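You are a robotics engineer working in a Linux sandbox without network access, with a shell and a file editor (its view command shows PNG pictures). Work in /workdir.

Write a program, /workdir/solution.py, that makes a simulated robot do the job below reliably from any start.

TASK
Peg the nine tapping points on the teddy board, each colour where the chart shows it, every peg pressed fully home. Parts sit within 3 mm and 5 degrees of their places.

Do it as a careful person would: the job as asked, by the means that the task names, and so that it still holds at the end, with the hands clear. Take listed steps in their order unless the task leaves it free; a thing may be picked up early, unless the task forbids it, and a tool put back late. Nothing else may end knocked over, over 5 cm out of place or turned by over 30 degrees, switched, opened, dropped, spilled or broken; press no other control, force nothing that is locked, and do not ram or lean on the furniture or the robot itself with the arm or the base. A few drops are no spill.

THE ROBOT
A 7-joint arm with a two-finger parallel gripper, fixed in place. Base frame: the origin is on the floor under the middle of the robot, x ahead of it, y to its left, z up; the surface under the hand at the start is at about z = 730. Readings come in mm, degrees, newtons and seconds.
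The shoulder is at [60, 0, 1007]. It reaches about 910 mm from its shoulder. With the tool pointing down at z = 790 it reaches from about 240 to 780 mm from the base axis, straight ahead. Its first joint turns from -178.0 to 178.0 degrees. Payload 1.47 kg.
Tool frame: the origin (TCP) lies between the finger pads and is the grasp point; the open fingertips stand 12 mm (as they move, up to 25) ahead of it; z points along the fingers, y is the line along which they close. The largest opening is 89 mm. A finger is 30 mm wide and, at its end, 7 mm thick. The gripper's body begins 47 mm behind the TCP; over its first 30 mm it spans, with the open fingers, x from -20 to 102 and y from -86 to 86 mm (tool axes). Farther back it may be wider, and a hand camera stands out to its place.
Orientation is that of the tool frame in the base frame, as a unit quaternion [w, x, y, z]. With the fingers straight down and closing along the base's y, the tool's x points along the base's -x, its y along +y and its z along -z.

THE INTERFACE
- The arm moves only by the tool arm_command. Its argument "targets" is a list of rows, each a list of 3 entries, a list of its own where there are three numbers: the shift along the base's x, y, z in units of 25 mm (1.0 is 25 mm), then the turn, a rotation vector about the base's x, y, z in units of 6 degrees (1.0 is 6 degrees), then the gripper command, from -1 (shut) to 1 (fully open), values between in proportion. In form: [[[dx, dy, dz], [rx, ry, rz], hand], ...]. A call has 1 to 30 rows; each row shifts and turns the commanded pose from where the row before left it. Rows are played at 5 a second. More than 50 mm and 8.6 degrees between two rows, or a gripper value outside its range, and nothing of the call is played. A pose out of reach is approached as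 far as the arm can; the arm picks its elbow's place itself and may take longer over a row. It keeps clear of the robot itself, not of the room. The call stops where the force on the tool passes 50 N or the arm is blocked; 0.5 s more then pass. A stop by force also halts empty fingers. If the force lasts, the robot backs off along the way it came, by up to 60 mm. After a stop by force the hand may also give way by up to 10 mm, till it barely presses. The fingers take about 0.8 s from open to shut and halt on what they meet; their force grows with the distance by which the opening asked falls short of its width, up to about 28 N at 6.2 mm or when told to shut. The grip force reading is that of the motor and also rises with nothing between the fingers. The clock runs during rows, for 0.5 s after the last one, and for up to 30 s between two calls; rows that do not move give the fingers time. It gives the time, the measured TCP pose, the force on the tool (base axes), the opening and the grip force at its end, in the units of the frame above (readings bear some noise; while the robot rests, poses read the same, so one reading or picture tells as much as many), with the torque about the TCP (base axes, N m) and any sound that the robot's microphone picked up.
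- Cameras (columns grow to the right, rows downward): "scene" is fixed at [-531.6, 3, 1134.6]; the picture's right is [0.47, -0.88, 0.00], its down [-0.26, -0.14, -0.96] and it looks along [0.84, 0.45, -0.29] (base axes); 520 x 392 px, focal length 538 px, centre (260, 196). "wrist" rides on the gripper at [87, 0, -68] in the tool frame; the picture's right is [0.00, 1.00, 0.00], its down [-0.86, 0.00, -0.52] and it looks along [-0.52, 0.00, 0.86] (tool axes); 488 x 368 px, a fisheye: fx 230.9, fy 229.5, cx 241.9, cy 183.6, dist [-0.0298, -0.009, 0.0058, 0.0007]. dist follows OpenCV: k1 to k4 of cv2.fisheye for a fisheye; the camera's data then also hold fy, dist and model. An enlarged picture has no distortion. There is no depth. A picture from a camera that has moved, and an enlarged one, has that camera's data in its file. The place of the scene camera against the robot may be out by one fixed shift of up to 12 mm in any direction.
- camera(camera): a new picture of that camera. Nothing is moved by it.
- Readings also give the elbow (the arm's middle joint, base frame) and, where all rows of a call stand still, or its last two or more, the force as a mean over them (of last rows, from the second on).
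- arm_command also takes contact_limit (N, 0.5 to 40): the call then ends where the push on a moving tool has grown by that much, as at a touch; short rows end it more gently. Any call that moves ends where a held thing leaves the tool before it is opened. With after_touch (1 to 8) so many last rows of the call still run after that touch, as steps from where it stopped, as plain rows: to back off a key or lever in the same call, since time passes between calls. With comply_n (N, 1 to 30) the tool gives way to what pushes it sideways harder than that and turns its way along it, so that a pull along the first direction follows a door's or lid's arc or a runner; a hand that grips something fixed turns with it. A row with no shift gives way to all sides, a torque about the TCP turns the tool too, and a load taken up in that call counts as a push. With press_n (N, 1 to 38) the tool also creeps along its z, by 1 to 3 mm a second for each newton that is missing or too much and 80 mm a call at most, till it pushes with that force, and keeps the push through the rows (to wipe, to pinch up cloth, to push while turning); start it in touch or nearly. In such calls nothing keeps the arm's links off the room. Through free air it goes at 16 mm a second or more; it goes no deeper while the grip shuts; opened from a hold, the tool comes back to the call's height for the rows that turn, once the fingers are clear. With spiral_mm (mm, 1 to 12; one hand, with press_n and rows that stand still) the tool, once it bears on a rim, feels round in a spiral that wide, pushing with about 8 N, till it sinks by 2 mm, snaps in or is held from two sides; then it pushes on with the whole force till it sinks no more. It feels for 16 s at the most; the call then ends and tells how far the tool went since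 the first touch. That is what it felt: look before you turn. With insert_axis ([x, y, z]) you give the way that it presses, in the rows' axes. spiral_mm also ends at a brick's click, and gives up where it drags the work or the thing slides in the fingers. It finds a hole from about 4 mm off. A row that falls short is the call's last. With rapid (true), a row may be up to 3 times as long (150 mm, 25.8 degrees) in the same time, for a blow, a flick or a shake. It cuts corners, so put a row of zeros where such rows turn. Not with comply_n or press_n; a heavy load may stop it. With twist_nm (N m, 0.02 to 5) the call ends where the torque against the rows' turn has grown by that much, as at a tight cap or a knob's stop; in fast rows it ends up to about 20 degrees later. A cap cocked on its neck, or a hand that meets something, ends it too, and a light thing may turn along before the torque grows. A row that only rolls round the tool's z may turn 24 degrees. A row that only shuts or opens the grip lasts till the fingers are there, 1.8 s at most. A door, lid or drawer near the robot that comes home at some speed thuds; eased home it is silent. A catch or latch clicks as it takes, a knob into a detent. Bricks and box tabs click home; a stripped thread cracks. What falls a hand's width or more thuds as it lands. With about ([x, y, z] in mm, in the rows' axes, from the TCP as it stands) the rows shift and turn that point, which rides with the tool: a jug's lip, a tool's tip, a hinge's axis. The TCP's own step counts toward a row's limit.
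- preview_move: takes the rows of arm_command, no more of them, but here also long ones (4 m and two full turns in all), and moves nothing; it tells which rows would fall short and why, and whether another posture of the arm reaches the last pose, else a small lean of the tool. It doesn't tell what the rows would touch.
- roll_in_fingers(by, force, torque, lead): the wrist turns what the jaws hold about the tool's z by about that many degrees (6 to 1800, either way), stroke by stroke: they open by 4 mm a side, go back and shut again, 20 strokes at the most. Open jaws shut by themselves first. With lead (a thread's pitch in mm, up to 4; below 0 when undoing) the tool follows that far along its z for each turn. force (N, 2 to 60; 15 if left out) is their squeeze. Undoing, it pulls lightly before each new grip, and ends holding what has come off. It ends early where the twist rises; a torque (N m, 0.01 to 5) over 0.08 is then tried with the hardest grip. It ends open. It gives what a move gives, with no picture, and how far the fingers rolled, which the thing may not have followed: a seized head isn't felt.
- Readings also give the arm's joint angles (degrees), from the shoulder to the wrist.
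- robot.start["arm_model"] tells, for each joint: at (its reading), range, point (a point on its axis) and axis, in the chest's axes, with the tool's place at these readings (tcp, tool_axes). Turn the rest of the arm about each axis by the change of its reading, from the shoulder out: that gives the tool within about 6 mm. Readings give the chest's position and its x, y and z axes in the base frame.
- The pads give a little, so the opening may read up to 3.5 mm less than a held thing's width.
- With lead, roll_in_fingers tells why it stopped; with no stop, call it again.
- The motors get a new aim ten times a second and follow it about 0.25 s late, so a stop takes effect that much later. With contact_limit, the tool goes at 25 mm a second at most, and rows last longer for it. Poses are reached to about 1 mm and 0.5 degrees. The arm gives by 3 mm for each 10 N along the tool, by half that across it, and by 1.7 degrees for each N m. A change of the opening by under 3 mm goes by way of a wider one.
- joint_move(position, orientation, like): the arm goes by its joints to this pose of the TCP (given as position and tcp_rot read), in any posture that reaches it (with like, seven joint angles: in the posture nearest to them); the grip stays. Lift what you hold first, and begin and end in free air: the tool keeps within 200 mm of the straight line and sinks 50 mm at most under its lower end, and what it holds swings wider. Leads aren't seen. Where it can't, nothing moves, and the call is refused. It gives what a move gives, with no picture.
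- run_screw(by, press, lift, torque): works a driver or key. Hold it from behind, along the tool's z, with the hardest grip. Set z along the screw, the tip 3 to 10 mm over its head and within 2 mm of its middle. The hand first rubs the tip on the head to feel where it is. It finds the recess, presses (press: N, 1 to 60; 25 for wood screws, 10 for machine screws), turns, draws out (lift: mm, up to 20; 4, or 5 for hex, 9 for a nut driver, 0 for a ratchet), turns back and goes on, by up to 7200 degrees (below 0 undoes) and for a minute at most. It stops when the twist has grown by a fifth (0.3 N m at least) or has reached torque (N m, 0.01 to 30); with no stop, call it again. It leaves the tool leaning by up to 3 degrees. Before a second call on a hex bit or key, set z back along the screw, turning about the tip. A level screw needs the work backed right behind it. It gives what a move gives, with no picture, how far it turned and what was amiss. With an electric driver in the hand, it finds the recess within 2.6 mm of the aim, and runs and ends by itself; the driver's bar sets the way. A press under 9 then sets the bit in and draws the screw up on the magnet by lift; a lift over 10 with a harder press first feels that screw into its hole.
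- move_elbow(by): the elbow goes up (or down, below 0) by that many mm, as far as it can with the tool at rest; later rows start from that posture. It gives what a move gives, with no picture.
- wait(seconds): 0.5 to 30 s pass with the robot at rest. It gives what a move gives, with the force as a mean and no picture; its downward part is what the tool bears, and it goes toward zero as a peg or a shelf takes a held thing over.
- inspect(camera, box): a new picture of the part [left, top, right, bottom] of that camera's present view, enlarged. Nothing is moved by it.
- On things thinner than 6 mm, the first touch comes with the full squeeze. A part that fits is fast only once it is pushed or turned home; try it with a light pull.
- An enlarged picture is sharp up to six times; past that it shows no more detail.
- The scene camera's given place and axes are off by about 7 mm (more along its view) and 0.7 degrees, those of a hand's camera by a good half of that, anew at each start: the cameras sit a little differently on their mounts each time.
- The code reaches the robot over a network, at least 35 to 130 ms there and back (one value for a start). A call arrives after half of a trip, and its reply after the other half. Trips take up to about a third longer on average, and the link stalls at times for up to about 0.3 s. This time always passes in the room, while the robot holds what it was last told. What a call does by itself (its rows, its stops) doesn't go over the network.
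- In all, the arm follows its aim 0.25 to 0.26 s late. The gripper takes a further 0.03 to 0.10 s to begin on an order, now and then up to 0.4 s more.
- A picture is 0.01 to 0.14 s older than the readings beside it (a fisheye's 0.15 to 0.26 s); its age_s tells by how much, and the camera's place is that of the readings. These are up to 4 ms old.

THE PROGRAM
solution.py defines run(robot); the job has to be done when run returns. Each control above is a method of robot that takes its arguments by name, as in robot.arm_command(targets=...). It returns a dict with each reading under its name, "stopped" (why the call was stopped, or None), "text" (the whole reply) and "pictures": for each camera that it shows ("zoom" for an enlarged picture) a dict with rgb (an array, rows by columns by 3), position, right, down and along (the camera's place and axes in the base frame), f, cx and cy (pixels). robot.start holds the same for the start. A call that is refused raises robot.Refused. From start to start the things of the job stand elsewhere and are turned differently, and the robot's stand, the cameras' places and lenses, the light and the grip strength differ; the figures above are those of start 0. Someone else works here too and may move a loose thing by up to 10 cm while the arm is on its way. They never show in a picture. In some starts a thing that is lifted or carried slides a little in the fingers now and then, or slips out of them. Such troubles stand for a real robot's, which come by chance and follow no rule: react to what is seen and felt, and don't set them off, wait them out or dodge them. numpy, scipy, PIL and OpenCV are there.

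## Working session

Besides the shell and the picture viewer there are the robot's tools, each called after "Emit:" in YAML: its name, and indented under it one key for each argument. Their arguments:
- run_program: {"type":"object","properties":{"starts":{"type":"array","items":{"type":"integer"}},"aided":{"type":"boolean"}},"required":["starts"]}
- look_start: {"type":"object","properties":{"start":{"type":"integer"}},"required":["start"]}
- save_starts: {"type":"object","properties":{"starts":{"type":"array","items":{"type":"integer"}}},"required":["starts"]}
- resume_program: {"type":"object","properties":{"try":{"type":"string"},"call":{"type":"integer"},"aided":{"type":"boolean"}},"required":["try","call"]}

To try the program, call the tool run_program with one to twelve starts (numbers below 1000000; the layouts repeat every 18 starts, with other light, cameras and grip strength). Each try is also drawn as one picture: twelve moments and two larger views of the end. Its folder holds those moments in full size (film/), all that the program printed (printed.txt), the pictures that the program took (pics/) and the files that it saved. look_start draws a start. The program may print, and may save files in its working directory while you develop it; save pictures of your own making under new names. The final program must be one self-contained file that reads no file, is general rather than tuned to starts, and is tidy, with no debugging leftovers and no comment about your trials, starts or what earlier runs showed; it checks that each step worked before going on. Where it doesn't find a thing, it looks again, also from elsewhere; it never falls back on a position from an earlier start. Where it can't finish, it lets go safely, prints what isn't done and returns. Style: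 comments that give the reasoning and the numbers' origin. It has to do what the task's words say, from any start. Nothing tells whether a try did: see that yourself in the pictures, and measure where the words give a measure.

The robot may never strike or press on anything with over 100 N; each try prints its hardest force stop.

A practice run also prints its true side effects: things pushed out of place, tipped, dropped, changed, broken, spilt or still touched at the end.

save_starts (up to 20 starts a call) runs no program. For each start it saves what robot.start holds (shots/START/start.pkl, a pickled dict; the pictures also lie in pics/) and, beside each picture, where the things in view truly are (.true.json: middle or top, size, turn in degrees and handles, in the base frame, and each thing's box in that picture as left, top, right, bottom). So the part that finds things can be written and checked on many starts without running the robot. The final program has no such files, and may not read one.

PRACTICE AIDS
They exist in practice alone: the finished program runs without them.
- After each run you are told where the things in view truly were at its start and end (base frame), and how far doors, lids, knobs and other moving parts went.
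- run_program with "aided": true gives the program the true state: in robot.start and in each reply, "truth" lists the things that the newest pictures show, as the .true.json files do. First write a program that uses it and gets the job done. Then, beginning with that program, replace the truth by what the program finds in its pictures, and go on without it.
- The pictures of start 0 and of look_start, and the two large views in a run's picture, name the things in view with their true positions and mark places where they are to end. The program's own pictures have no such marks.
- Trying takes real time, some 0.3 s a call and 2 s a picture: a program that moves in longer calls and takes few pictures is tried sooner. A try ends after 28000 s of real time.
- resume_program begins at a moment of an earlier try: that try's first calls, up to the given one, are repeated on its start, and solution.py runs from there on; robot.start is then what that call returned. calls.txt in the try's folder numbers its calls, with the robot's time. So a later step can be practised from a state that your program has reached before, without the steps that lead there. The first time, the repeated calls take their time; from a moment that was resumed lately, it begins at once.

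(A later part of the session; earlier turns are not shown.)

Emit:
run_program:
  starts: [100,101,102,103,104,105,106,107,108]

```text
start 100: the program ran to its end; ended at 501 s after 325 calls; force stops 0; side effects: none; picture: runs/017_start100/film.png
truly, at the start (base frame, mm): teddy board middle [410.0, -450.0, 743.0], turned -90.0 degrees; red peg middle [453.0, -687.0, 748.0], turned 19.0 degrees; orange peg middle [414.0, -258.0, 754.0], turned 56.0 degrees; yellow peg middle [380.0, -587.0, 748.0], turned 88.0 degrees; green peg middle [508.0, -311.0, 748.0], turned -102.0 degrees; blue peg middle [237.0, -300.0, 748.0], turned -166.0 degrees; purple peg middle [346.0, -588.0, 748.0], turned 107.0 degrees; pink peg middle [280.0, -626.0, 748.0], turned 6.0 degrees; white peg middle [332.0, -302.0, 748.0], turned -61.0 degrees; black peg middle [253.0, -232.0, 748.0], turned -30.0 degrees; peg strip middle [505.0, -259.0, 740.0], turned -91.0 degrees; peg strip middle [430.0, -622.0, 740.0], turned -90.0 degrees
truly, at the end (base frame, mm): teddy board middle [410.0, -450.0, 743.0], turned -90.0 degrees; red peg middle [360.0, -363.0, 761.0], turned -8.0 degrees; orange peg middle [522.0, -450.0, 761.0], turned 34.0 degrees; yellow peg middle [493.0, -425.0, 761.0], turned 90.0 degrees; green peg middle [472.0, -507.0, 761.0], turned -106.0 degrees; blue peg middle [449.0, -413.0, 761.0], turned -159.0 degrees; purple peg middle [435.0, -450.0, 761.0], turned 97.0 degrees; pink peg middle [399.0, -450.0, 761.0], turned 12.0 degrees; white peg middle [370.0, -417.0, 761.0], turned -60.0 degrees; black peg middle [336.0, -497.0, 761.0], turned -29.0 degrees; peg strip middle [504.0, -260.0, 740.0], turned -90.0 degrees; peg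 strip middle [430.0, -622.0, 740.0], turned -90.0 degrees; flashcards middle [345.0, -765.0, 738.0], turned -84.0 degrees; points chart middle [717.0, -539.0, 863.0], turned -86.0 degrees; pocket pad middle [450.0, -770.0, 739.0], turned 90.0 degrees
truly, parts that move: mailer left inner wall turns from 90 (shut) to 0 (open) degrees: 0 at the start, 0 to 0 on the way, 0 at the end; mailer left wall top turns from 90 (shut) to 0 (open) degrees: 0 at the start, 0 to 0 on the way, 0 at the end; mailer left front ear turns from 90 (shut) to 0 (open) degrees: -0 at the start, -0 to -0 on the way, -0 at the end
all nine pegs are home

start 101: the program ran to its end; ended at 623 s after 368 calls; force stops 0; side effects: none; picture: runs/017_start101/film.png
truly, at the start (base frame, mm): teddy board middle [350.0, 560.0, 743.0], turned 0.0 degrees; red peg middle [508.0, 406.0, 748.0], turned -149.0 degrees; orange peg middle [186.0, 401.0, 748.0], turned 160.0 degrees; yellow peg middle [567.0, 509.0, 748.0], turned -132.0 degrees; green peg middle [216.0, 740.0, 748.0], turned 62.0 degrees; blue peg middle [126.0, 644.0, 748.0], turned -139.0 degrees; purple peg middle [575.0, 617.0, 739.0], turned -91.0 degrees; pink peg middle [597.0, 599.0, 748.0], turned -108.0 degrees; white peg middle [126.0, 389.0, 748.0], turned 166.0 degrees; black peg middle [221.0, 542.0, 739.0], turned 90.0 degrees; flashcards middle [665.0, 495.0, 738.0], turned 6.0 degrees; peg strip middle [518.0, 586.0, 740.0], turned 0.0 degrees
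truly, at the end (base frame, mm): teddy board middle [350.0, 559.0, 743.0], turned 0.0 degrees; red peg middle [263.0, 509.0, 761.0], turned -143.0 degrees; orange peg middle [349.0, 671.0, 761.0], turned -91.0 degrees; yellow peg middle [324.0, 642.0, 761.0], turned 128.0 degrees; green peg middle [406.0, 621.0, 761.0], turned 24.0 degrees; blue peg middle [313.0, 598.0, 761.0], turned -138.0 degrees; purple peg middle [350.0, 584.0, 761.0], turned -95.0 degrees; pink peg middle [350.0, 548.0, 761.0], turned -60.0 degrees; white peg middle [317.0, 519.0, 761.0], turned 166.0 degrees; black peg middle [397.0, 486.0, 761.0], turned 102.0 degrees; peg strip middle [518.0, 586.0, 740.0], turned 0.0 degrees; peg strip middle [178.0, 580.0, 740.0], turned 0.0 degrees; flashcards middle [665.0, 495.0, 738.0], turned 6.0 degrees; pocket pad middle [670.0, 600.0, 739.0], turned 180.0 degrees; balm tin middle [675.0, 685.0, 739.0], turned 0.0 degrees; points chart middle [406.0, 889.0, 863.0], turned -5.0 degrees
truly, parts that move: mailer left inner wall turns from 90 (shut) to 0 (open) degrees: 0 at the start, 0 to 0 on the way, 0 at the end; mailer left wall top turns from 90 (shut) to 0 (open) degrees: 0 at the start, 0 to 0 on the way, 0 at the end; mailer left front ear turns from 90 (shut) to 0 (open) degrees: -0 at the start, -0 to -0 on the way, -0 at the end
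all nine pegs are home

start 102: the program ran to its end; ended at 524 s after 338 calls; force stops 0; side effects: none; picture: runs/017_start102/film.png
truly, at the start (base frame, mm): teddy board middle [400.0, 460.0, 743.0], turned 0.0 degrees; red peg middle [645.0, 311.0, 748.0], turned 83.0 degrees; orange peg middle [227.0, 659.0, 748.0], turned 59.0 degrees; yellow peg middle [646.0, 487.0, 748.0], turned -28.0 degrees; green peg middle [291.0, 663.0, 748.0], turned 21.0 degrees; blue peg middle [182.0, 457.0, 748.0], turned -150.0 degrees; purple peg middle [630.0, 567.0, 748.0], turned 30.0 degrees; pink peg middle [528.0, 546.0, 739.0], turned 91.0 degrees; white peg middle [264.0, 523.0, 748.0], turned 78.0 degrees; black peg middle [250.0, 305.0, 748.0], turned 27.0 degrees; peg strip middle [228.0, 480.0, 740.0], turned 0.0 degrees
truly, at the end (base frame, mm): teddy board middle [400.0, 460.0, 743.0], turned 0.0 degrees; red peg middle [313.0, 410.0, 761.0], turned 85.0 degrees; orange peg middle [400.0, 572.0, 761.0], turned 65.0 degrees; yellow peg middle [375.0, 543.0, 761.0], turned 154.0 degrees; green peg middle [457.0, 522.0, 761.0], turned 18.0 degrees; blue peg middle [363.0, 499.0, 761.0], turned -150.0 degrees; purple peg middle [400.0, 485.0, 761.0], turned 93.0 degrees; pink peg middle [400.0, 449.0, 761.0], turned 148.0 degrees; white peg middle [367.0, 420.0, 761.0], turned 70.0 degrees; black peg middle [447.0, 386.0, 761.0], turned 20.0 degrees; peg strip middle [228.0, 480.0, 740.0], turned 0.0 degrees; peg strip middle [572.0, 480.0, 740.0], turned 0.0 degrees; flashcards middle [715.0, 395.0, 738.0], turned 6.0 degrees; pocket pad middle [720.0, 500.0, 739.0], turned 180.0 degrees; points chart middle [409.0, 794.0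, 863.0], turned -1.0 degrees
truly, parts that move: mailer left inner wall turns from 90 (shut) to 0 (open) degrees: 0 at the start, 0 to 0 on the way, 0 at the end; mailer left wall top turns from 90 (shut) to 0 (open) degrees: 0 at the start, 0 to 0 on the way, 0 at the end; mailer left front ear turns from 90 (shut) to 0 (open) degrees: -0 at the start, -0 to -0 on the way, -0 at the end
all nine pegs are home

start 103: the program ran to its end; ended at 507 s after 311 calls; force stops 0; side effects: none; picture: runs/017_start103/film.png
truly, at the start (base frame, mm): teddy board middle [400.0, 460.0, 743.0], turned 0.0 degrees; red peg middle [563.0, 300.0, 748.0], turned 167.0 degrees; orange peg middle [274.0, 474.0, 747.0], turned -16.0 degrees; yellow peg middle [612.0, 527.0, 748.0], turned -110.0 degrees; green peg middle [179.0, 355.0, 748.0], turned -149.0 degrees; blue peg middle [324.0, 272.0, 748.0], turned -75.0 degrees; purple peg middle [649.0, 381.0, 748.0], turned 162.0 degrees; pink peg middle [555.0, 611.0, 748.0], turned 46.0 degrees; white peg middle [191.0, 436.0, 748.0], turned -50.0 degrees; black peg middle [231.0, 321.0, 748.0], turned 153.0 degrees; peg strip middle [238.0, 480.0, 740.0], turned -1.0 degrees
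truly, at the end (base frame, mm): teddy board middle [400.0, 460.0, 743.0], turned 0.0 degrees; red peg middle [313.0, 410.0, 761.0], turned 164.0 degrees; orange peg middle [400.0, 572.0, 761.0], turned -80.0 degrees; yellow peg middle [375.0, 543.0, 761.0], turned -111.0 degrees; green peg middle [457.0, 522.0, 761.0], turned -153.0 degrees; blue peg middle [363.0, 499.0, 761.0], turned -68.0 degrees; purple peg middle [400.0, 485.0, 761.0], turned -180.0 degrees; pink peg middle [400.0, 448.0, 761.0], turned 69.0 degrees; white peg middle [367.0, 420.0, 761.0], turned -49.0 degrees; black peg middle [447.0, 386.0, 761.0], turned 149.0 degrees; peg strip middle [237.0, 480.0, 740.0], turned -1.0 degrees; peg strip middle [572.0, 480.0, 740.0], turned 0.0 degrees; flashcards middle [715.0, 395.0, 738.0], turned 6.0 degrees; points chart middle [426.0, 778.0, 863.0], turned -11.0 degrees; pocket pad middle [720.0, 500.0, 739.0], turned 180.0 degrees
truly, parts that move: mailer left inner wall turns from 90 (shut) to 0 (open) degrees: 0 at the start, 0 to 0 on the way, 0 at the end; mailer left wall top turns from 90 (shut) to 0 (open) degrees: 0 at the start, 0 to 0 on the way, 0 at the end; mailer left front ear turns from 90 (shut) to 0 (open) degrees: -0 at the start, -0 to -0 on the way, -0 at the end
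all nine pegs are home

start 104: the program ran to its end; ended at 570 s after 345 calls; force stops 0; side effects: none; picture: runs/017_start104/film.png
truly, at the start (base frame, mm): teddy board middle [300.0, 510.0, 743.0], turned 0.0 degrees; red peg middle [558.0, 657.0, 748.0], turned 111.0 degrees; orange peg middle [110.0, 716.0, 748.0], turned -4.0 degrees; yellow peg middle [497.0, 369.0, 748.0], turned -84.0 degrees; green peg middle [82.0, 529.0, 739.0], turned -89.0 degrees; blue peg middle [123.0, 343.0, 748.0], turned -22.0 degrees; purple peg middle [462.0, 703.0, 748.0], turned 69.0 degrees; pink peg middle [433.0, 329.0, 748.0], turned 83.0 degrees; white peg middle [88.0, 572.0, 748.0], turned 152.0 degrees; black peg middle [138.0, 670.0, 748.0], turned 131.0 degrees; peg strip middle [134.0, 525.0, 740.0], turned 3.0 degrees; peg strip middle [472.0, 530.0, 740.0], turned 0.0 degrees
truly, at the end (base frame, mm): teddy board middle [300.0, 510.0, 743.0], turned 0.0 degrees; red peg middle [213.0, 460.0, 761.0], turned 79.0 degrees; orange peg middle [300.0, 622.0, 761.0], turned -36.0 degrees; yellow peg middle [275.0, 593.0, 761.0], turned -92.0 degrees; green peg middle [357.0, 572.0, 761.0], turned -63.0 degrees; blue peg middle [263.0, 549.0, 761.0], turned -24.0 degrees; purple peg middle [300.0, 535.0, 761.0], turned 161.0 degrees; pink peg middle [300.0, 499.0, 761.0], turned 93.0 degrees; white peg middle [267.0, 470.0, 761.0], turned 136.0 degrees; black peg middle [347.0, 436.0, 761.0], turned 132.0 degrees; peg strip middle [134.0, 525.0, 740.0], turned 3.0 degrees; peg strip middle [472.0, 530.0, 740.0], turned 0.0 degrees; points chart middle [353.0, 839.0, 863.0], turned -2.0 degrees; flashcards middle [615.0, 445.0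, 738.0], turned 6.0 degrees; pocket pad middle [620.0, 550.0, 739.0], turned 180.0 degrees; balm tin middle [625.0, 635.0, 739.0], turned 0.0 degrees
truly, parts that move: mailer left inner wall turns from 90 (shut) to 0 (open) degrees: 0 at the start, 0 to 0 on the way, 0 at the end; mailer left wall top turns from 90 (shut) to 0 (open) degrees: 0 at the start, 0 to 0 on the way, 0 at the end; mailer left front ear turns from 90 (shut) to 0 (open) degrees: -0 at the start, -0 to -0 on the way, -0 at the end; mailer left lid wing turns from 90 (shut) to 0 (open) degrees: 0 at the start, 0 to 0 on the way, 0 at the end
all nine pegs are home

start 105: the program ran to its end; ended at 567 s after 358 calls; force stops 0; side effects: none; picture: runs/017_start105/film.png
truly, at the start (base frame, mm): teddy board middle [337.0, 489.0, 743.0], turned 0.0 degrees; red peg middle [472.0, 413.0, 748.0], turned 95.0 degrees; orange peg middle [382.0, 666.0, 748.0], turned 94.0 degrees; yellow peg middle [589.0, 477.0, 748.0], turned 109.0 degrees; green peg middle [180.0, 376.0, 748.0], turned 100.0 degrees; blue peg middle [126.0, 636.0, 748.0], turned 152.0 degrees; purple peg middle [584.0, 522.0, 748.0], turned 137.0 degrees; pink peg middle [476.0, 539.0, 748.0], turned 177.0 degrees; white peg middle [227.0, 678.0, 748.0], turned -103.0 degrees; black peg middle [443.0, 680.0, 748.0], turned -27.0 degrees; peg strip middle [178.0, 530.0, 740.0], turned 0.0 degrees; peg strip middle [522.0, 530.0, 740.0], turned 0.0 degrees
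truly, at the end (base frame, mm): teddy board middle [337.0, 489.0, 743.0], turned 0.0 degrees; red peg middle [250.0, 439.0, 761.0], turned 98.0 degrees; orange peg middle [338.0, 601.0, 761.0], turned 106.0 degrees; yellow peg middle [313.0, 572.0, 761.0], turned -78.0 degrees; green peg middle [394.0, 551.0, 761.0], turned 99.0 degrees; blue peg middle [300.0, 528.0, 761.0], turned 156.0 degrees; purple peg middle [337.0, 514.0, 761.0], turned 141.0 degrees; pink peg middle [337.0, 478.0, 761.0], turned -127.0 degrees; white peg middle [304.0, 449.0, 761.0], turned -113.0 degrees; black peg middle [384.0, 415.0, 761.0], turned -71.0 degrees; peg strip middle [178.0, 530.0, 740.0], turned 0.0 degrees; peg strip middle [522.0, 530.0, 740.0], turned 0.0 degrees; flashcards middle [665.0, 445.0, 738.0], turned 6.0 degrees; pocket pad middle [670.0, 550.0, 739.0], turned 180.0 degrees
truly, parts that move: mailer left inner wall turns from 90 (shut) to 0 (open) degrees: 0 at the start, 0 to 0 on the way, 0 at the end; mailer left wall top turns from 90 (shut) to 0 (open) degrees: 0 at the start, 0 to 0 on the way, 0 at the end; mailer left front ear turns from 90 (shut) to 0 (open) degrees: -0 at the start, -0 to -0 on the way, -0 at the end
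yellow: the peg is no longer where it was
all nine pegs are home

start 106: the program ran to its end; ended at 573 s after 364 calls; force stops 0; side effects: none; picture: runs/017_start106/film.png
truly, at the start (base frame, mm): teddy board middle [350.0, 460.0, 743.0], turned 0.0 degrees; red peg middle [586.0, 358.0, 748.0], turned -114.0 degrees; orange peg middle [189.0, 341.0, 748.0], turned 34.0 degrees; yellow peg middle [581.0, 510.0, 748.0], turned 103.0 degrees; green peg middle [414.0, 652.0, 748.0], turned -92.0 degrees; blue peg middle [209.0, 460.0, 748.0], turned 170.0 degrees; purple peg middle [485.0, 644.0, 748.0], turned 85.0 degrees; pink peg middle [513.0, 314.0, 748.0], turned -175.0 degrees; white peg middle [94.0, 564.0, 738.0], turned -109.0 degrees; black peg middle [157.0, 291.0, 748.0], turned -108.0 degrees; peg strip middle [178.0, 480.0, 740.0], turned 0.0 degrees; peg strip middle [522.0, 480.0, 740.0], turned 0.0 degrees
truly, at the end (base frame, mm): teddy board middle [350.0, 460.0, 743.0], turned 0.0 degrees; red peg middle [263.0, 410.0, 761.0], turned -121.0 degrees; orange peg middle [350.0, 572.0, 761.0], turned 34.0 degrees; yellow peg middle [325.0, 543.0, 761.0], turned 126.0 degrees; green peg middle [407.0, 522.0, 761.0], turned -115.0 degrees; blue peg middle [313.0, 499.0, 761.0], turned 175.0 degrees; purple peg middle [350.0, 485.0, 761.0], turned 73.0 degrees; pink peg middle [350.0, 449.0, 761.0], turned -172.0 degrees; white peg middle [317.0, 420.0, 761.0], turned -98.0 degrees; black peg middle [397.0, 386.0, 761.0], turned -123.0 degrees; peg strip middle [178.0, 480.0, 740.0], turned 0.0 degrees; peg strip middle [522.0, 480.0, 740.0], turned 0.0 degrees; flashcards middle [665.0, 395.0, 738.0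], turned 6.0 degrees; pocket pad middle [670.0, 500.0, 739.0], turned 180.0 degrees; points chart middle [412.0, 795.0, 863.0], turned -2.0 degrees
truly, parts that move: mailer left inner wall turns from 90 (shut) to 0 (open) degrees: 0 at the start, 0 to 0 on the way, 0 at the end; mailer left wall top turns from 90 (shut) to 0 (open) degrees: 0 at the start, 0 to 0 on the way, 0 at the end; mailer left front ear turns from 90 (shut) to 0 (open) degrees: -0 at the start, -0 to -0 on the way, -0 at the end; mailer left outer wall turns from 90 (shut) to 0 (open) degrees: 0 at the start, 0 to 0 on the way, 0 at the end; mailer left back ear turns from 90 (shut) to 0 (open) degrees: 0 at the start, 0 to 0 on the way, 0 at the end
black: the fingers shut to 0.0 mm instead of 18
all nine pegs are home

start 107: the program ran to its end; ended at 613 s after 373 calls; force stops 0; side effects: none; picture: runs/017_start107/film.png
truly, at the start (base frame, mm): teddy board middle [350.0, 460.0, 743.0], turned 0.0 degrees; red peg middle [601.0, 535.0, 748.0], turned 26.0 degrees; orange peg middle [137.0, 574.0, 748.0], turned -23.0 degrees; yellow peg middle [485.0, 528.0, 748.0], turned 123.0 degrees; green peg middle [326.0, 283.0, 748.0], turned 167.0 degrees; blue peg middle [215.0, 456.0, 748.0], turned -154.0 degrees; purple peg middle [486.0, 466.0, 748.0], turned -116.0 degrees; pink peg middle [590.0, 506.0, 739.0], turned -82.0 degrees; white peg middle [192.0, 300.0, 748.0], turned -127.0 degrees; black peg middle [122.0, 635.0, 748.0], turned 123.0 degrees; peg strip middle [531.0, 490.0, 740.0], turned 2.0 degrees; flashcards middle [665.0, 395.0, 738.0], turned 6.0 degrees; pocket pad middle [670.0, 500.0, 739.0], turned 180.0 degrees; peg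 strip middle [178.0, 480.0, 740.0], turned 0.0 degrees
truly, at the end (base frame, mm): teddy board middle [350.0, 460.0, 743.0], turned 0.0 degrees; red peg middle [263.0, 410.0, 761.0], turned 74.0 degrees; orange peg middle [350.0, 572.0, 761.0], turned -38.0 degrees; yellow peg middle [325.0, 543.0, 761.0], turned 138.0 degrees; green peg middle [407.0, 522.0, 761.0], turned -170.0 degrees; blue peg middle [313.0, 499.0, 761.0], turned -163.0 degrees; purple peg middle [350.0, 485.0, 761.0], turned -111.0 degrees; pink peg middle [350.0, 449.0, 761.0], turned 127.0 degrees; white peg middle [317.0, 420.0, 761.0], turned -124.0 degrees; black peg middle [397.0, 386.0, 761.0], turned 119.0 degrees; peg strip middle [178.0, 480.0, 740.0], turned 0.0 degrees; peg strip middle [531.0, 490.0, 740.0], turned 2.0 degrees; flashcards middle [665.0, 395.0, 738.0], turned 6.0 degrees; points chart middle [395.0, 776.0, 863.0], turned 8.0 degrees; pocket pad middle [670.0, 500.0, 739.0], turned 180.0 degrees
truly, parts that move: mailer left inner wall turns from 90 (shut) to 0 (open) degrees: 0 at the start, 0 to 0 on the way, 0 at the end; mailer left front ear turns from 90 (shut) to 0 (open) degrees: -0 at the start, -0 to -0 on the way, -0 at the end; mailer left wall top turns from 90 (shut) to 0 (open) degrees: 0 at the start, 0 to 0 on the way, 0 at the end; mailer left outer wall turns from 90 (shut) to 0 (open) degrees: 0 at the start, 0 to 0 on the way, 0 at the end; mailer left back ear turns from 90 (shut) to 0 (open) degrees: 0 at the start, 0 to 0 on the way, 0 at the end
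green: the arm fell short of its pose
all nine pegs are home

start 108: the program ran to its end; ended at 512 s after 326 calls; force stops 0; side effects: none; picture: runs/017_start108/film.png
truly, at the start (base frame, mm): teddy board middle [250.0, 510.0, 743.0], turned 0.0 degrees; red peg middle [503.0, 687.0, 748.0], turned 106.0 degrees; orange peg middle [80.0, 341.0, 748.0], turned 132.0 degrees; yellow peg middle [478.0, 342.0, 748.0], turned -150.0 degrees; green peg middle [27.0, 449.0, 748.0], turned 104.0 degrees; blue peg middle [61.0, 387.0, 748.0], turned 91.0 degrees; purple peg middle [386.0, 562.0, 748.0], turned 161.0 degrees; pink peg middle [514.0, 583.0, 748.0], turned 178.0 degrees; white peg middle [62.0, 683.0, 748.0], turned -72.0 degrees; black peg middle [122.0, 698.0, 748.0], turned -164.0 degrees; peg strip middle [78.0, 530.0, 740.0], turned 0.0 degrees; peg strip middle [422.0, 530.0, 740.0], turned 0.0 degrees
truly, at the end (base frame, mm): teddy board middle [250.0, 510.0, 743.0], turned 0.0 degrees; red peg middle [163.0, 460.0, 761.0], turned 71.0 degrees; orange peg middle [250.0, 622.0, 761.0], turned 142.0 degrees; yellow peg middle [225.0, 593.0, 761.0], turned -148.0 degrees; green peg middle [307.0, 572.0, 761.0], turned 111.0 degrees; blue peg middle [213.0, 549.0, 761.0], turned 96.0 degrees; purple peg middle [250.0, 535.0, 761.0], turned 159.0 degrees; pink peg middle [250.0, 499.0, 761.0], turned 92.0 degrees; white peg middle [217.0, 470.0, 761.0], turned -72.0 degrees; black peg middle [297.0, 436.0, 761.0], turned -178.0 degrees; peg strip middle [422.0, 530.0, 740.0], turned 0.0 degrees; peg strip middle [78.0, 530.0, 740.0], turned 0.0 degrees; flashcards middle [565.0, 445.0, 738.0], turned 6.0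 degrees; pocket pad middle [570.0, 550.0, 739.0], turned 180.0 degrees; balm tin middle [575.0, 635.0, 739.0], turned 0.0 degrees; points chart middle [346.0, 825.0, 863.0], turned 0.0 degrees
truly, parts that move: mailer left inner wall turns from 90 (shut) to 0 (open) degrees: 0 at the start, 0 to 0 on the way, 0 at the end; mailer left front ear turns from 90 (shut) to 0 (open) degrees: -0 at the start, -0 to -0 on the way, -0 at the end; mailer left wall top turns from 90 (shut) to 0 (open) degrees: 0 at the start, 0 to 0 on the way, 0 at the end; mailer left back ear turns from 90 (shut) to 0 (open) degrees: 0 at the start, 0 to 0 on the way, 0 at the end; mailer left lid wing turns from 90 (shut) to 0 (open) degrees: 0 at the start, 0 to 0 on the way, 0 at the end
all nine pegs are home
```

Emit:
run_program:
  starts: [109,110,111,112,113,114,115,116,117]

```text
start 109: the program ran to its end; ended at 513 s after 310 calls; force stops 0; side effects: none; picture: runs/018_start109/film.png
truly, at the start (base frame, mm): teddy board middle [710.0, 100.0, 743.0], turned -90.0 degrees; red peg middle [632.0, -157.0, 748.0], turned -97.0 degrees; orange peg middle [548.0, 286.0, 748.0], turned 36.0 degrees; yellow peg middle [702.0, -44.0, 753.0], turned -172.0 degrees; green peg middle [578.0, 245.0, 748.0], turned 112.0 degrees; blue peg middle [654.0, 237.0, 748.0], turned -15.0 degrees; purple peg middle [597.0, -47.0, 748.0], turned 72.0 degrees; pink peg middle [546.0, -55.0, 748.0], turned -129.0 degrees; white peg middle [649.0, 325.0, 748.0], turned -138.0 degrees; black peg middle [860.0, 242.0, 748.0], turned -95.0 degrees; flashcards middle [645.0, -215.0, 738.0], turned -84.0 degrees; peg strip middle [730.0, -72.0, 740.0], turned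 -90.0 degrees; mailer left inner wall middle [663.0, -321.0, 731.0], turned to 0.0 degrees (shut 90.0, open 0.0); mailer left front ear middle [571.0, -397.0, 731.0], turned to -0.0 degrees (shut 90.0, open 0.0); pocket pad middle [750.0, -220.0, 739.0], turned 90.0 degrees; mailer left wall top middle [663.0, -355.0, 731.0], turned to 0.0 degrees (shut 90.0, open 0.0)
truly, at the end (base frame, mm): teddy board middle [710.0, 100.0, 743.0], turned -90.0 degrees; red peg middle [660.0, 187.0, 761.0], turned -94.0 degrees; orange peg middle [822.0, 100.0, 761.0], turned -71.0 degrees; yellow peg middle [793.0, 125.0, 761.0], turned 38.0 degrees; green peg middle [772.0, 43.0, 761.0], turned 156.0 degrees; blue peg middle [749.0, 137.0, 761.0], turned -31.0 degrees; purple peg middle [735.0, 100.0, 761.0], turned 40.0 degrees; pink peg middle [699.0, 100.0, 761.0], turned -59.0 degrees; white peg middle [670.0, 133.0, 761.0], turned -130.0 degrees; black peg middle [636.0, 54.0, 761.0], turned -151.0 degrees; peg strip middle [730.0, -73.0, 740.0], turned -89.0 degrees; flashcards middle [645.0, -215.0, 738.0], turned -84.0 degrees; pocket pad middle [750.0, -220.0, 739.0], turned 90.0 degrees; balm tin middle [835.0, -225.0, 739.0], turned -90.0 degrees; peg strip middle [730.0, 272.0, 740.0], turned -90.0 degrees; points chart middle [1003.0, 91.0, 863.0], turned -86.0 degrees
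truly, parts that move: mailer left inner wall turns from 90 (shut) to 0 (open) degrees: 0 at the start, 0 to 0 on the way, 0 at the end; mailer left front ear turns from 90 (shut) to 0 (open) degrees: -0 at the start, -0 to -0 on the way, -0 at the end; mailer left wall top turns from 90 (shut) to 0 (open) degrees: 0 at the start, 0 to 0 on the way, 0 at the end
all nine pegs are home

start 110: the program ran to its end; ended at 603 s after 379 calls; force stops 0; side effects: none; picture: runs/018_start110/film.png
truly, at the start (base frame, mm): teddy board middle [400.0, 460.0, 743.0], turned 0.0 degrees; red peg middle [450.0, 279.0, 748.0], turned 16.0 degrees; orange peg middle [344.0, 642.0, 748.0], turned 73.0 degrees; yellow peg middle [541.0, 323.0, 748.0], turned 167.0 degrees; green peg middle [178.0, 534.0, 748.0], turned 9.0 degrees; blue peg middle [261.0, 435.0, 748.0], turned 63.0 degrees; purple peg middle [597.0, 635.0, 748.0], turned 33.0 degrees; pink peg middle [536.0, 430.0, 748.0], turned -74.0 degrees; white peg middle [195.0, 645.0, 748.0], turned -82.0 degrees; black peg middle [189.0, 605.0, 748.0], turned 20.0 degrees; peg strip middle [228.0, 480.0, 740.0], turned 0.0 degrees
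truly, at the end (base frame, mm): teddy board middle [400.0, 460.0, 743.0], turned 0.0 degrees; red peg middle [313.0, 410.0, 761.0], turned 11.0 degrees; orange peg middle [400.0, 572.0, 761.0], turned 57.0 degrees; yellow peg middle [375.0, 543.0, 761.0], turned 168.0 degrees; green peg middle [457.0, 522.0, 761.0], turned 8.0 degrees; blue peg middle [363.0, 499.0, 761.0], turned 68.0 degrees; purple peg middle [400.0, 485.0, 761.0], turned -16.0 degrees; pink peg middle [400.0, 449.0, 761.0], turned 42.0 degrees; white peg middle [367.0, 420.0, 761.0], turned -78.0 degrees; black peg middle [447.0, 386.0, 761.0], turned 18.0 degrees; peg strip middle [228.0, 480.0, 740.0], turned 0.0 degrees; peg strip middle [572.0, 480.0, 740.0], turned 0.0 degrees; flashcards middle [715.0, 395.0, 738.0], turned 6.0 degrees; pocket pad middle [720.0, 500.0, 739.0], turned 180.0 degrees; points chart middle [412.0, 791.0, 863.0], turned 2.0 degrees
truly, parts that move: mailer left inner wall turns from 90 (shut) to 0 (open) degrees: 0 at the start, 0 to 0 on the way, 0 at the end; mailer left outer wall turns from 90 (shut) to 0 (open) degrees: 0 at the start, 0 to 0 on the way, 0 at the end; mailer left wall top turns from 90 (shut) to 0 (open) degrees: 0 at the start, 0 to 0 on the way, 0 at the end; mailer left front ear turns from 90 (shut) to 0 (open) degrees: -0 at the start, -0 to -0 on the way, -0 at the end
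pink: the peg slipped out
all nine pegs are home

start 111: the program ran to its end; ended at 614 s after 354 calls; force stops 0; side effects: none; picture: runs/018_start111/film.png
truly, at the start (base frame, mm): teddy board middle [250.0, 460.0, 743.0], turned 0.0 degrees; red peg middle [494.0, 407.0, 748.0], turned -136.0 degrees; orange peg middle [50.0, 316.0, 748.0], turned 169.0 degrees; yellow peg middle [471.0, 374.0, 739.0], turned 85.0 degrees; green peg middle [103.0, 623.0, 748.0], turned 142.0 degrees; blue peg middle [115.0, 429.0, 748.0], turned -103.0 degrees; purple peg middle [491.0, 640.0, 748.0], turned 26.0 degrees; pink peg middle [497.0, 491.0, 748.0], turned 37.0 degrees; white peg middle [24.0, 409.0, 748.0], turned 69.0 degrees; black peg middle [25.0, 540.0, 748.0], turned 137.0 degrees; peg strip middle [78.0, 480.0, 740.0], turned 0.0 degrees
truly, at the end (base frame, mm): teddy board middle [250.0, 460.0, 743.0], turned 0.0 degrees; red peg middle [163.0, 410.0, 761.0], turned -140.0 degrees; orange peg middle [250.0, 572.0, 761.0], turned 169.0 degrees; yellow peg middle [225.0, 543.0, 761.0], turned -21.0 degrees; green peg middle [307.0, 522.0, 761.0], turned 136.0 degrees; blue peg middle [213.0, 499.0, 761.0], turned -100.0 degrees; purple peg middle [250.0, 485.0, 761.0], turned 12.0 degrees; pink peg middle [250.0, 449.0, 761.0], turned 41.0 degrees; white peg middle [217.0, 420.0, 761.0], turned 69.0 degrees; black peg middle [297.0, 386.0, 761.0], turned 143.0 degrees; peg strip middle [78.0, 480.0, 740.0], turned 0.0 degrees; peg strip middle [409.0, 489.0, 740.0], turned -1.0 degrees; points chart middle [244.0, 780.0, 863.0], turned 5.0 degrees; flashcards middle [565.0, 395.0, 738.0], turned 6.0 degrees; pocket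 pad middle [570.0, 500.0, 739.0], turned 180.0 degrees; balm tin middle [575.0, 585.0, 739.0], turned 0.0 degrees
truly, parts that move: mailer left inner wall turns from 90 (shut) to 0 (open) degrees: 0 at the start, 0 to 0 on the way, 0 at the end; mailer left wall top turns from 90 (shut) to 0 (open) degrees: 0 at the start, 0 to 0 on the way, 0 at the end; mailer left outer wall turns from 90 (shut) to 0 (open) degrees: 0 at the start, 0 to 0 on the way, 0 at the end; mailer left back ear turns from 90 (shut) to 0 (open) degrees: 0 at the start, 0 to 0 on the way, 0 at the end; mailer left lid wing turns from 90 (shut) to 0 (open) degrees: 0 at the start, 0 to 0 on the way, 0 at the end
all nine pegs are home

start 112: the program ran to its end; ended at 1784 s after 1082 calls; force stops 0; side effects: none; picture: runs/018_start112/film.png
truly, at the start (base frame, mm): teddy board middle [460.0, 250.0, 743.0], turned -90.0 degrees; red peg middle [407.0, 17.0, 748.0], turned 110.0 degrees; orange peg middle [305.0, 406.0, 748.0], turned 0.0 degrees; yellow peg middle [609.0, -9.0, 748.0], turned 175.0 degrees; green peg middle [570.0, 422.0, 754.0], turned 90.0 degrees; blue peg middle [439.0, 385.0, 748.0], turned -5.0 degrees; purple peg middle [559.0, 21.0, 748.0], turned -67.0 degrees; pink peg middle [462.0, -8.0, 748.0], turned 176.0 degrees; white peg middle [463.0, 473.0, 748.0], turned -131.0 degrees; black peg middle [653.0, 418.0, 748.0], turned 128.0 degrees; peg strip middle [480.0, 78.0, 740.0], turned -90.0 degrees; flashcards middle [395.0, -65.0, 738.0], turned -84.0 degrees; pocket pad middle [500.0, -70.0, 739.0], turned 90.0 degrees
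truly, at the end (base frame, mm): teddy board middle [459.0, 249.0, 743.0], turned -90.0 degrees; red peg middle [410.0, 337.0, 761.0], turned 106.0 degrees; orange peg middle [571.0, 248.0, 761.0], turned -3.0 degrees; yellow peg middle [542.0, 274.0, 761.0], turned 125.0 degrees; green peg middle [521.0, 192.0, 761.0], turned 97.0 degrees; blue peg middle [498.0, 286.0, 761.0], turned 0.0 degrees; purple peg middle [484.0, 249.0, 761.0], turned -94.0 degrees; pink peg middle [462.0, -8.0, 748.0], turned 176.0 degrees; white peg middle [463.0, 473.0, 748.0], turned -131.0 degrees; black peg middle [385.0, 203.0, 761.0], turned 153.0 degrees; mailer left front ear middle [321.0, -247.0, 731.0], turned to -0.0 degrees (shut 90.0, open 0.0); flashcards middle [395.0, -65.0, 738.0], turned -84.0 degrees; mailer left inner wall middle [413.0, -171.0, 731.0], turned to 0.0 degrees (shut 90.0, open 0.0); mailer left wall top middle [413.0, -205.0, 731.0], turned to 0.0 degrees (shut 90.0, open 0.0); mailer front wall middle [320.0, -365.0, 731.0], turned to 0.0 degrees (shut 90.0, open 0.0)
truly, parts that move: mailer left inner wall turns from 90 (shut) to 0 (open) degrees: 0 at the start, 0 to 0 on the way, 0 at the end; mailer left wall top turns from 90 (shut) to 0 (open) degrees: 0 at the start, 0 to 0 on the way, 0 at the end; mailer left front ear turns from 90 (shut) to 0 (open) degrees: -0 at the start, -0 to -0 on the way, -0 at the end; mailer left outer wall turns from 90 (shut) to 0 (open) degrees: 0 at the start, 0 to 0 on the way, 0 at the end; mailer front wall turns from 90 (shut) to 0 (open) degrees: 0 at the start, 0 to 0 on the way, 0 at the end; mailer left lid wing turns from 90 (shut) to 0 (open) degrees: 0 at the start, 0 to 0 on the way, 0 at the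 end; mailer left back ear turns from 90 (shut) to 0 (open) degrees: 0 at the start, 0 to 0 on the way, 0 at the end; mailer lid turns from 90 (shut) to 0 (open) degrees: -0 at the start, -0 to -0 on the way, -0 at the end
ose
no view of the field at (10, 170): the arm fell short of its pose
no view of the field at (200, 110): the arm fell short of its pose
no view of the field at (200, -110): the arm fell short of its pose
no view of the field at (10, -170): the arm fell short of its pose
no view of the field at (0, 0): the arm fell short of its pose
no view of the field at (-330, -100): the arm fell short of its pose
no view of the field at (-330, 120): the arm fell short of its pose
no view of the field at (340, 170): the arm fell short of its pose
no view of the field at (370, 0): the arm fell short of its pose
pink: the peg was not found
white: the peg was not found
pink: the peg was not found
white: the peg was not found
no view of the field at (-170, -110): the arm fell short of its pose
no view of the field at (-170, 110): the arm fell short of its pose
no view of the field at (10, 170): the arm fell short of its pose
no view of the field at (200, 110): the arm fell short of its pose
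no view of the field at (200, -110): the arm fell short of its pose
no view of the field at (10, -170): the arm fell short of its pose
no view of the field at (0, 0): the arm fell short of its pose
no view of the field at (-330, -100): the arm fell short of its pose
no view of the field at (-330, 120): the arm fell short of its pose
no view of the field at (340, 170): the arm fell short of its pose
no view of the field at (370, 0): the arm fell short of its pose
no view of the field at (340, -150): the arm fell short of its pose
pink: the peg was not found
no view of the field at (-170, -110): the arm fell short of its pose
no view of the field at (-170, 110): the arm fell short of its pose
no view of the field at (10, 170): the arm fell short of its pose
no view of the field at (200, 110): the arm fell short of its pose
no view of the field at (200, -110): the arm fell short of its pose
no view of the field at (10, -170): the arm fell short of its pose
no view of the field at (0, 0): the arm fell short of its pose
no view of the field at (-330, -100): the arm fell short of its pose
no view of the field at (-330, 120): the arm fell short of its pose
no view of the field at (340, 170): the arm fell short of its pose
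no view of the field at (370, 0): the arm fell short of its pose
no view of the field at (340, -150): the arm fell short of its pose
white: the peg was not found
the arm fell short of its pose
the arm fell short of its pose
the arm fell short of its pose
not done: pink, white

start 113: the program ran to its end; ended at 528 s after 320 calls; force stops 0; side effects: none; picture: runs/018_start113/film.png
truly, at the start (base frame, mm): teddy board middle [250.0, 460.0, 743.0], turned 0.0 degrees; red peg middle [499.0, 564.0, 748.0], turned 80.0 degrees; orange peg middle [98.0, 332.0, 748.0], turned 91.0 degrees; yellow peg middle [483.0, 624.0, 748.0], turned 32.0 degrees; green peg middle [38.0, 485.0, 748.0], turned -68.0 degrees; blue peg middle [106.0, 415.0, 753.0], turned -84.0 degrees; purple peg middle [401.0, 622.0, 748.0], turned 21.0 degrees; pink peg middle [503.0, 472.0, 748.0], turned 134.0 degrees; white peg middle [96.0, 293.0, 748.0], turned 165.0 degrees; black peg middle [50.0, 631.0, 748.0], turned -23.0 degrees; peg strip middle [422.0, 480.0, 740.0], turned 0.0 degrees; flashcards middle [565.0, 395.0, 738.0], turned 6.0 degrees; pocket pad middle [570.0, 500.0, 739.0], turned 180.0 degrees; peg strip middle [78.0, 480.0, 740.0], turned 0.0 degrees; balm tin middle [575.0, 585.0, 739.0], turned 0.0 degrees; mailer left inner wall middle [671.0, 413.0, 731.0], turned to 0.0 degrees (shut 90.0, open 0.0)
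truly, at the end (base frame, mm): teddy board middle [250.0, 459.0, 743.0], turned 0.0 degrees; red peg middle [163.0, 409.0, 761.0], turned 67.0 degrees; orange peg middle [250.0, 571.0, 761.0], turned 87.0 degrees; yellow peg middle [225.0, 542.0, 761.0], turned 46.0 degrees; green peg middle [307.0, 521.0, 761.0], turned -78.0 degrees; blue peg middle [213.0, 498.0, 761.0], turned -91.0 degrees; purple peg middle [250.0, 484.0, 761.0], turned 19.0 degrees; pink peg middle [250.0, 448.0, 761.0], turned 129.0 degrees; white peg middle [217.0, 419.0, 761.0], turned 150.0 degrees; black peg middle [297.0, 385.0, 761.0], turned -16.0 degrees; peg strip middle [422.0, 480.0, 740.0], turned 0.0 degrees; peg strip middle [78.0, 480.0, 740.0], turned 0.0 degrees; flashcards middle [565.0, 395.0, 738.0], turned 6.0 degrees; pocket pad middle [570.0, 500.0, 739.0], turned 180.0 degrees; balm tin middle [575.0, 585.0, 739.0], turned 0.0 degrees; points chart middle [326.0, 781.0, 863.0], turned 10.0 degrees
truly, parts that move: mailer left inner wall turns from 90 (shut) to 0 (open) degrees: 0 at the start, 0 to 0 on the way, 0 at the end; mailer left front ear turns from 90 (shut) to 0 (open) degrees: -0 at the start, -0 to -0 on the way, -0 at the end; mailer left wall top turns from 90 (shut) to 0 (open) degrees: 0 at the start, 0 to 0 on the way, 0 at the end; mailer left outer wall turns from 90 (shut) to 0 (open) degrees: 0 at the start, 0 to 0 on the way, 0 at the end; mailer left back ear turns from 90 (shut) to 0 (open) degrees: 0 at the start, 0 to 0 on the way, 0 at the end; mailer left lid wing turns from 90 (shut) to 0 (open) degrees: 0 at the start, 0 to 0 on the way, 0 at the end
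all nine pegs are home

start 114: the program ran to its end; ended at 509 s after 323 calls; force stops 0; side effects: none; picture: runs/018_start114/film.png
truly, at the start (base frame, mm): teddy board middle [350.0, 510.0, 743.0], turned 0.0 degrees; red peg middle [611.0, 558.0, 748.0], turned -70.0 degrees; orange peg middle [123.0, 556.0, 748.0], turned -5.0 degrees; yellow peg middle [581.0, 435.0, 748.0], turned -129.0 degrees; green peg middle [234.0, 700.0, 748.0], turned -174.0 degrees; blue peg middle [125.0, 436.0, 748.0], turned 40.0 degrees; purple peg middle [585.0, 629.0, 748.0], turned 85.0 degrees; pink peg middle [491.0, 508.0, 748.0], turned -154.0 degrees; white peg middle [137.0, 514.0, 748.0], turned 91.0 degrees; black peg middle [208.0, 379.0, 748.0], turned 41.0 degrees
truly, at the end (base frame, mm): teddy board middle [350.0, 510.0, 743.0], turned 0.0 degrees; red peg middle [263.0, 460.0, 761.0], turned -35.0 degrees; orange peg middle [350.0, 622.0, 761.0], turned -1.0 degrees; yellow peg middle [325.0, 593.0, 761.0], turned -137.0 degrees; green peg middle [407.0, 572.0, 761.0], turned -173.0 degrees; blue peg middle [313.0, 549.0, 761.0], turned 45.0 degrees; purple peg middle [350.0, 535.0, 761.0], turned -168.0 degrees; pink peg middle [350.0, 499.0, 761.0], turned -147.0 degrees; white peg middle [317.0, 470.0, 761.0], turned 77.0 degrees; black peg middle [397.0, 436.0, 761.0], turned 44.0 degrees; peg strip middle [178.0, 530.0, 740.0], turned 0.0 degrees; points chart middle [352.0, 835.0, 863.0], turned -1.0 degrees; peg strip middle [522.0, 530.0, 740.0], turned 0.0 degrees
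truly, parts that move: mailer left inner wall turns from 90 (shut) to 0 (open) degrees: 0 at the start, 0 to 0 on the way, 0 at the end; mailer left wall top turns from 90 (shut) to 0 (open) degrees: 0 at the start, 0 to 0 on the way, 0 at the end; mailer left front ear turns from 90 (shut) to 0 (open) degrees: -0 at the start, -0 to -0 on the way, -0 at the end; mailer left back ear turns from 90 (shut) to 0 (open) degrees: 0 at the start, 0 to 0 on the way, 0 at the end
red: stopped on the way: stopped in row 13: the held thing left the tool; the commanded pose is now the measured one
all nine pegs are home

start 115: the program ran to its end; ended at 480 s after 303 calls; force stops 0; side effects: none; picture: runs/018_start115/film.png
truly, at the start (base frame, mm): teddy board middle [502.0, 361.0, 743.0], turned -45.0 degrees; red peg middle [501.0, 119.0, 748.0], turned 174.0 degrees; orange peg middle [465.0, 523.0, 748.0], turned 121.0 degrees; yellow peg middle [772.0, 306.0, 748.0], turned -11.0 degrees; green peg middle [261.0, 344.0, 748.0], turned -179.0 degrees; blue peg middle [498.0, 581.0, 748.0], turned -55.0 degrees; purple peg middle [552.0, 132.0, 748.0], turned 54.0 degrees; pink peg middle [717.0, 241.0, 748.0], turned -12.0 degrees; white peg middle [386.0, 565.0, 748.0], turned -84.0 degrees; black peg middle [321.0, 290.0, 748.0], turned 84.0 degrees; peg strip middle [395.0, 496.0, 740.0], turned -45.0 degrees
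truly, at the end (base frame, mm): teddy board middle [502.0, 361.0, 743.0], turned -45.0 degrees; red peg middle [405.0, 387.0, 761.0], turned 168.0 degrees; orange peg middle [582.0, 440.0, 761.0], turned -31.0 degrees; yellow peg middle [543.0, 437.0, 761.0], turned 12.0 degrees; green peg middle [586.0, 364.0, 761.0], turned -175.0 degrees; blue peg middle [504.0, 415.0, 761.0], turned -56.0 degrees; purple peg middle [520.0, 378.0, 761.0], turned 62.0 degrees; pink peg middle [494.0, 353.0, 761.0], turned -71.0 degrees; white peg middle [450.0, 356.0, 761.0], turned -86.0 degrees; black peg middle [483.0, 275.0, 761.0], turned 90.0 degrees; peg strip middle [638.0, 253.0, 740.0], turned -45.0 degrees; peg strip middle [394.0, 497.0, 740.0], turned -45.0 degrees; points chart middle [753.0, 562.0, 863.0], turned -51.0 degrees; pocket pad middle [757.0, 163.0, 739.0], turned 135.0 degrees; flashcards middle [679.0, 92.0, 738.0], turned -39.0 degrees; balm tin middle [820.0, 219.0, 739.0], turned -45.0 degrees
truly, parts that move: mailer left inner wall turns from 90 (shut) to 0 (open) degrees: 0 at the start, 0 to 0 on the way, 0 at the end; mailer left wall top turns from 90 (shut) to 0 (open) degrees: 0 at the start, 0 to 0 on the way, 0 at the end; mailer left front ear turns from 90 (shut) to 0 (open) degrees: -0 at the start, -0 to -0 on the way, -0 at the end
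all nine pegs are home

start 116: the program ran to its end; ended at 529 s after 321 calls; force stops 0; side effects: none; picture: runs/018_start116/film.png
truly, at the start (base frame, mm): teddy board middle [300.0, 510.0, 743.0], turned 0.0 degrees; red peg middle [544.0, 589.0, 748.0], turned 164.0 degrees; orange peg middle [125.0, 328.0, 748.0], turned 8.0 degrees; yellow peg middle [529.0, 637.0, 748.0], turned -134.0 degrees; green peg middle [216.0, 689.0, 748.0], turned -122.0 degrees; blue peg middle [163.0, 562.0, 748.0], turned -58.0 degrees; purple peg middle [444.0, 644.0, 753.0], turned 166.0 degrees; pink peg middle [542.0, 513.0, 748.0], turned 87.0 degrees; white peg middle [144.0, 669.0, 748.0], turned -92.0 degrees; black peg middle [89.0, 546.0, 748.0], turned 54.0 degrees; peg strip middle [128.0, 530.0, 740.0], turned 0.0 degrees; peg strip middle [472.0, 530.0, 740.0], turned 0.0 degrees
truly, at the end (base frame, mm): teddy board middle [300.0, 510.0, 743.0], turned 0.0 degrees; red peg middle [213.0, 460.0, 761.0], turned 147.0 degrees; orange peg middle [300.0, 622.0, 761.0], turned 10.0 degrees; yellow peg middle [275.0, 593.0, 761.0], turned 15.0 degrees; green peg middle [357.0, 572.0, 761.0], turned -131.0 degrees; blue peg middle [263.0, 549.0, 761.0], turned -58.0 degrees; purple peg middle [300.0, 535.0, 761.0], turned -179.0 degrees; pink peg middle [300.0, 499.0, 761.0], turned 99.0 degrees; white peg middle [267.0, 470.0, 761.0], turned -93.0 degrees; black peg middle [347.0, 436.0, 761.0], turned 44.0 degrees; peg strip middle [128.0, 530.0, 740.0], turned 0.0 degrees; peg strip middle [472.0, 530.0, 740.0], turned 0.0 degrees; points chart middle [298.0, 839.0, 863.0], turned -7.0 degrees; flashcards middle [615.0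, 445.0, 738.0], turned 6.0 degrees; pocket pad middle [620.0, 550.0, 739.0], turned 180.0 degrees; balm tin middle [625.0, 635.0, 739.0], turned 0.0 degrees
truly, parts that move: mailer left inner wall turns from 90 (shut) to 0 (open) degrees: 0 at the start, 0 to 0 on the way, 0 at the end; mailer left wall top turns from 90 (shut) to 0 (open) degrees: 0 at the start, 0 to 0 on the way, 0 at the end; mailer left front ear turns from 90 (shut) to 0 (open) degrees: -0 at the start, -0 to -0 on the way, -0 at the end; mailer left back ear turns from 90 (shut) to 0 (open) degrees: 0 at the start, 0 to 0 on the way, 0 at the end; mailer left lid wing turns from 90 (shut) to 0 (open) degrees: 0 at the start, 0 to 0 on the way, 0 at the end
all nine pegs are home

start 117: the program ran to its end; ended at 488 s after 308 calls; force stops 0; side effects: none; picture: runs/018_start117/film.png
truly, at the start (base frame, mm): teddy board middle [350.0, 460.0, 743.0], turned 0.0 degrees; red peg middle [456.0, 638.0, 748.0], turned 59.0 degrees; orange peg middle [128.0, 525.0, 748.0], turned 13.0 degrees; yellow peg middle [602.0, 413.0, 748.0], turned 18.0 degrees; green peg middle [120.0, 453.0, 748.0], turned 96.0 degrees; blue peg middle [205.0, 294.0, 748.0], turned -136.0 degrees; purple peg middle [598.0, 337.0, 748.0], turned -46.0 degrees; pink peg middle [583.0, 496.0, 748.0], turned -158.0 degrees; white peg middle [135.0, 289.0, 748.0], turned -87.0 degrees; black peg middle [247.0, 637.0, 748.0], turned -127.0 degrees; flashcards middle [665.0, 395.0, 738.0], turned 6.0 degrees; peg strip middle [522.0, 480.0, 740.0], turned 0.0 degrees
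truly, at the end (base frame, mm): teddy board middle [350.0, 460.0, 743.0], turned 0.0 degrees; red peg middle [263.0, 410.0, 761.0], turned 87.0 degrees; orange peg middle [350.0, 572.0, 761.0], turned 5.0 degrees; yellow peg middle [325.0, 543.0, 761.0], turned 30.0 degrees; green peg middle [407.0, 522.0, 761.0], turned 95.0 degrees; blue peg middle [313.0, 499.0, 761.0], turned -132.0 degrees; purple peg middle [350.0, 485.0, 761.0], turned -46.0 degrees; pink peg middle [350.0, 449.0, 761.0], turned -143.0 degrees; white peg middle [317.0, 420.0, 761.0], turned -84.0 degrees; black peg middle [397.0, 386.0, 761.0], turned -131.0 degrees; peg strip middle [178.0, 480.0, 740.0], turned 0.0 degrees; points chart middle [363.0, 798.0, 863.0], turned 7.0 degrees; peg strip middle [522.0, 480.0, 740.0], turned 0.0 degrees
truly, parts that move: mailer left inner wall turns from 90 (shut) to 0 (open) degrees: 0 at the start, 0 to 0 on the way, 0 at the end; mailer left wall top turns from 90 (shut) to 0 (open) degrees: 0 at the start, 0 to 0 on the way, 0 at the end; mailer left front ear turns from 90 (shut) to 0 (open) degrees: -0 at the start, -0 to -0 on the way, -0 at the end
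all nine pegs are home
```

```bash
cd /workdir && ls runs/017_start106 runs/017_start106/pics | head -20; head -c 600 runs/017_start106/calls.txt; echo; wc -l runs/017_start106/calls.txt; grep -n inspect runs/017_start106/calls.txt | tail -32 | cut -c1-60 | tr '\n' ';'
```

```text
runs/017_start106:
calls.txt
film
film.png
pics
printed.txt
solution.py

runs/017_start106/pics:
000_scene.json
000_scene.png
000_wrist.json
000_wrist.png
002_wrist.json
002_wrist.png
005_zoom.json
005_zoom.png
007_zoom.json
007_zoom.png
010_zoom.json
1 3.1 s arm_command
2 3.1 s camera
3 5.4 s arm_command
4 5.4 s inspect
5 9.0 s arm_command
6 9.0 s inspect
7 12.8 s arm_command
8 12.9 s inspect
9 15.4 s arm_command
10 15.4 s inspect
11 18.8 s arm_command
12 18.8 s inspect
13 21.8 s arm_command
14 21.9 s inspect
15 23.9 s arm_command
16 23.9 s inspect
17 28.9 s arm_command
18 28.9 s inspect
19 31.3 s arm_command
20 31.4 s inspect
21 34.2 s arm_command
22 34.2 s inspect
23 36.2 s arm_command
24 36.2 s inspect
25 39.0 s arm_command
26 39.1 s inspect
27 41.1 s arm_command
28 41.1 s inspect
29 43.9 s arm_command
30 44.0 s inspect
31 45.9 s arm_co
364 runs/017_start106/calls.txt
233:233 365.9 s inspect;235:235 370.8 s inspect;237:237 374.4 s inspect;245:245 386.5 s inspect;247:247 390.5 s inspect;249:249 393.3 s inspect;251:251 396.2 s inspect;253:253 399.1 s inspect;255:255 401.9 s inspect;257:257 408.1 s inspect;265:265 420.8 s inspect;267:267 422.4 s inspect;274:274 432.6 s inspect;276:276 436.3 s inspect;278:278 438.5 s inspect;286:286 448.9 s inspect;288:288 450.5 s inspect;300:300 469.4 s inspect;302:302 473.1 s inspect;304:304 478.5 s inspect;312:312 492.6 s inspect;314:314 494.2 s inspect;321:321 503.4 s inspect;323:323 507.4 s inspect;325:325 514.0 s inspect;332:332 527.1 s inspect;334:334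 528.7 s inspect;343:343 542.4 s inspect;345:345 545.3 s inspect;347:347 547.6 s inspect;362:362 569.2 s inspect;364:364 573.2 s inspect;
```

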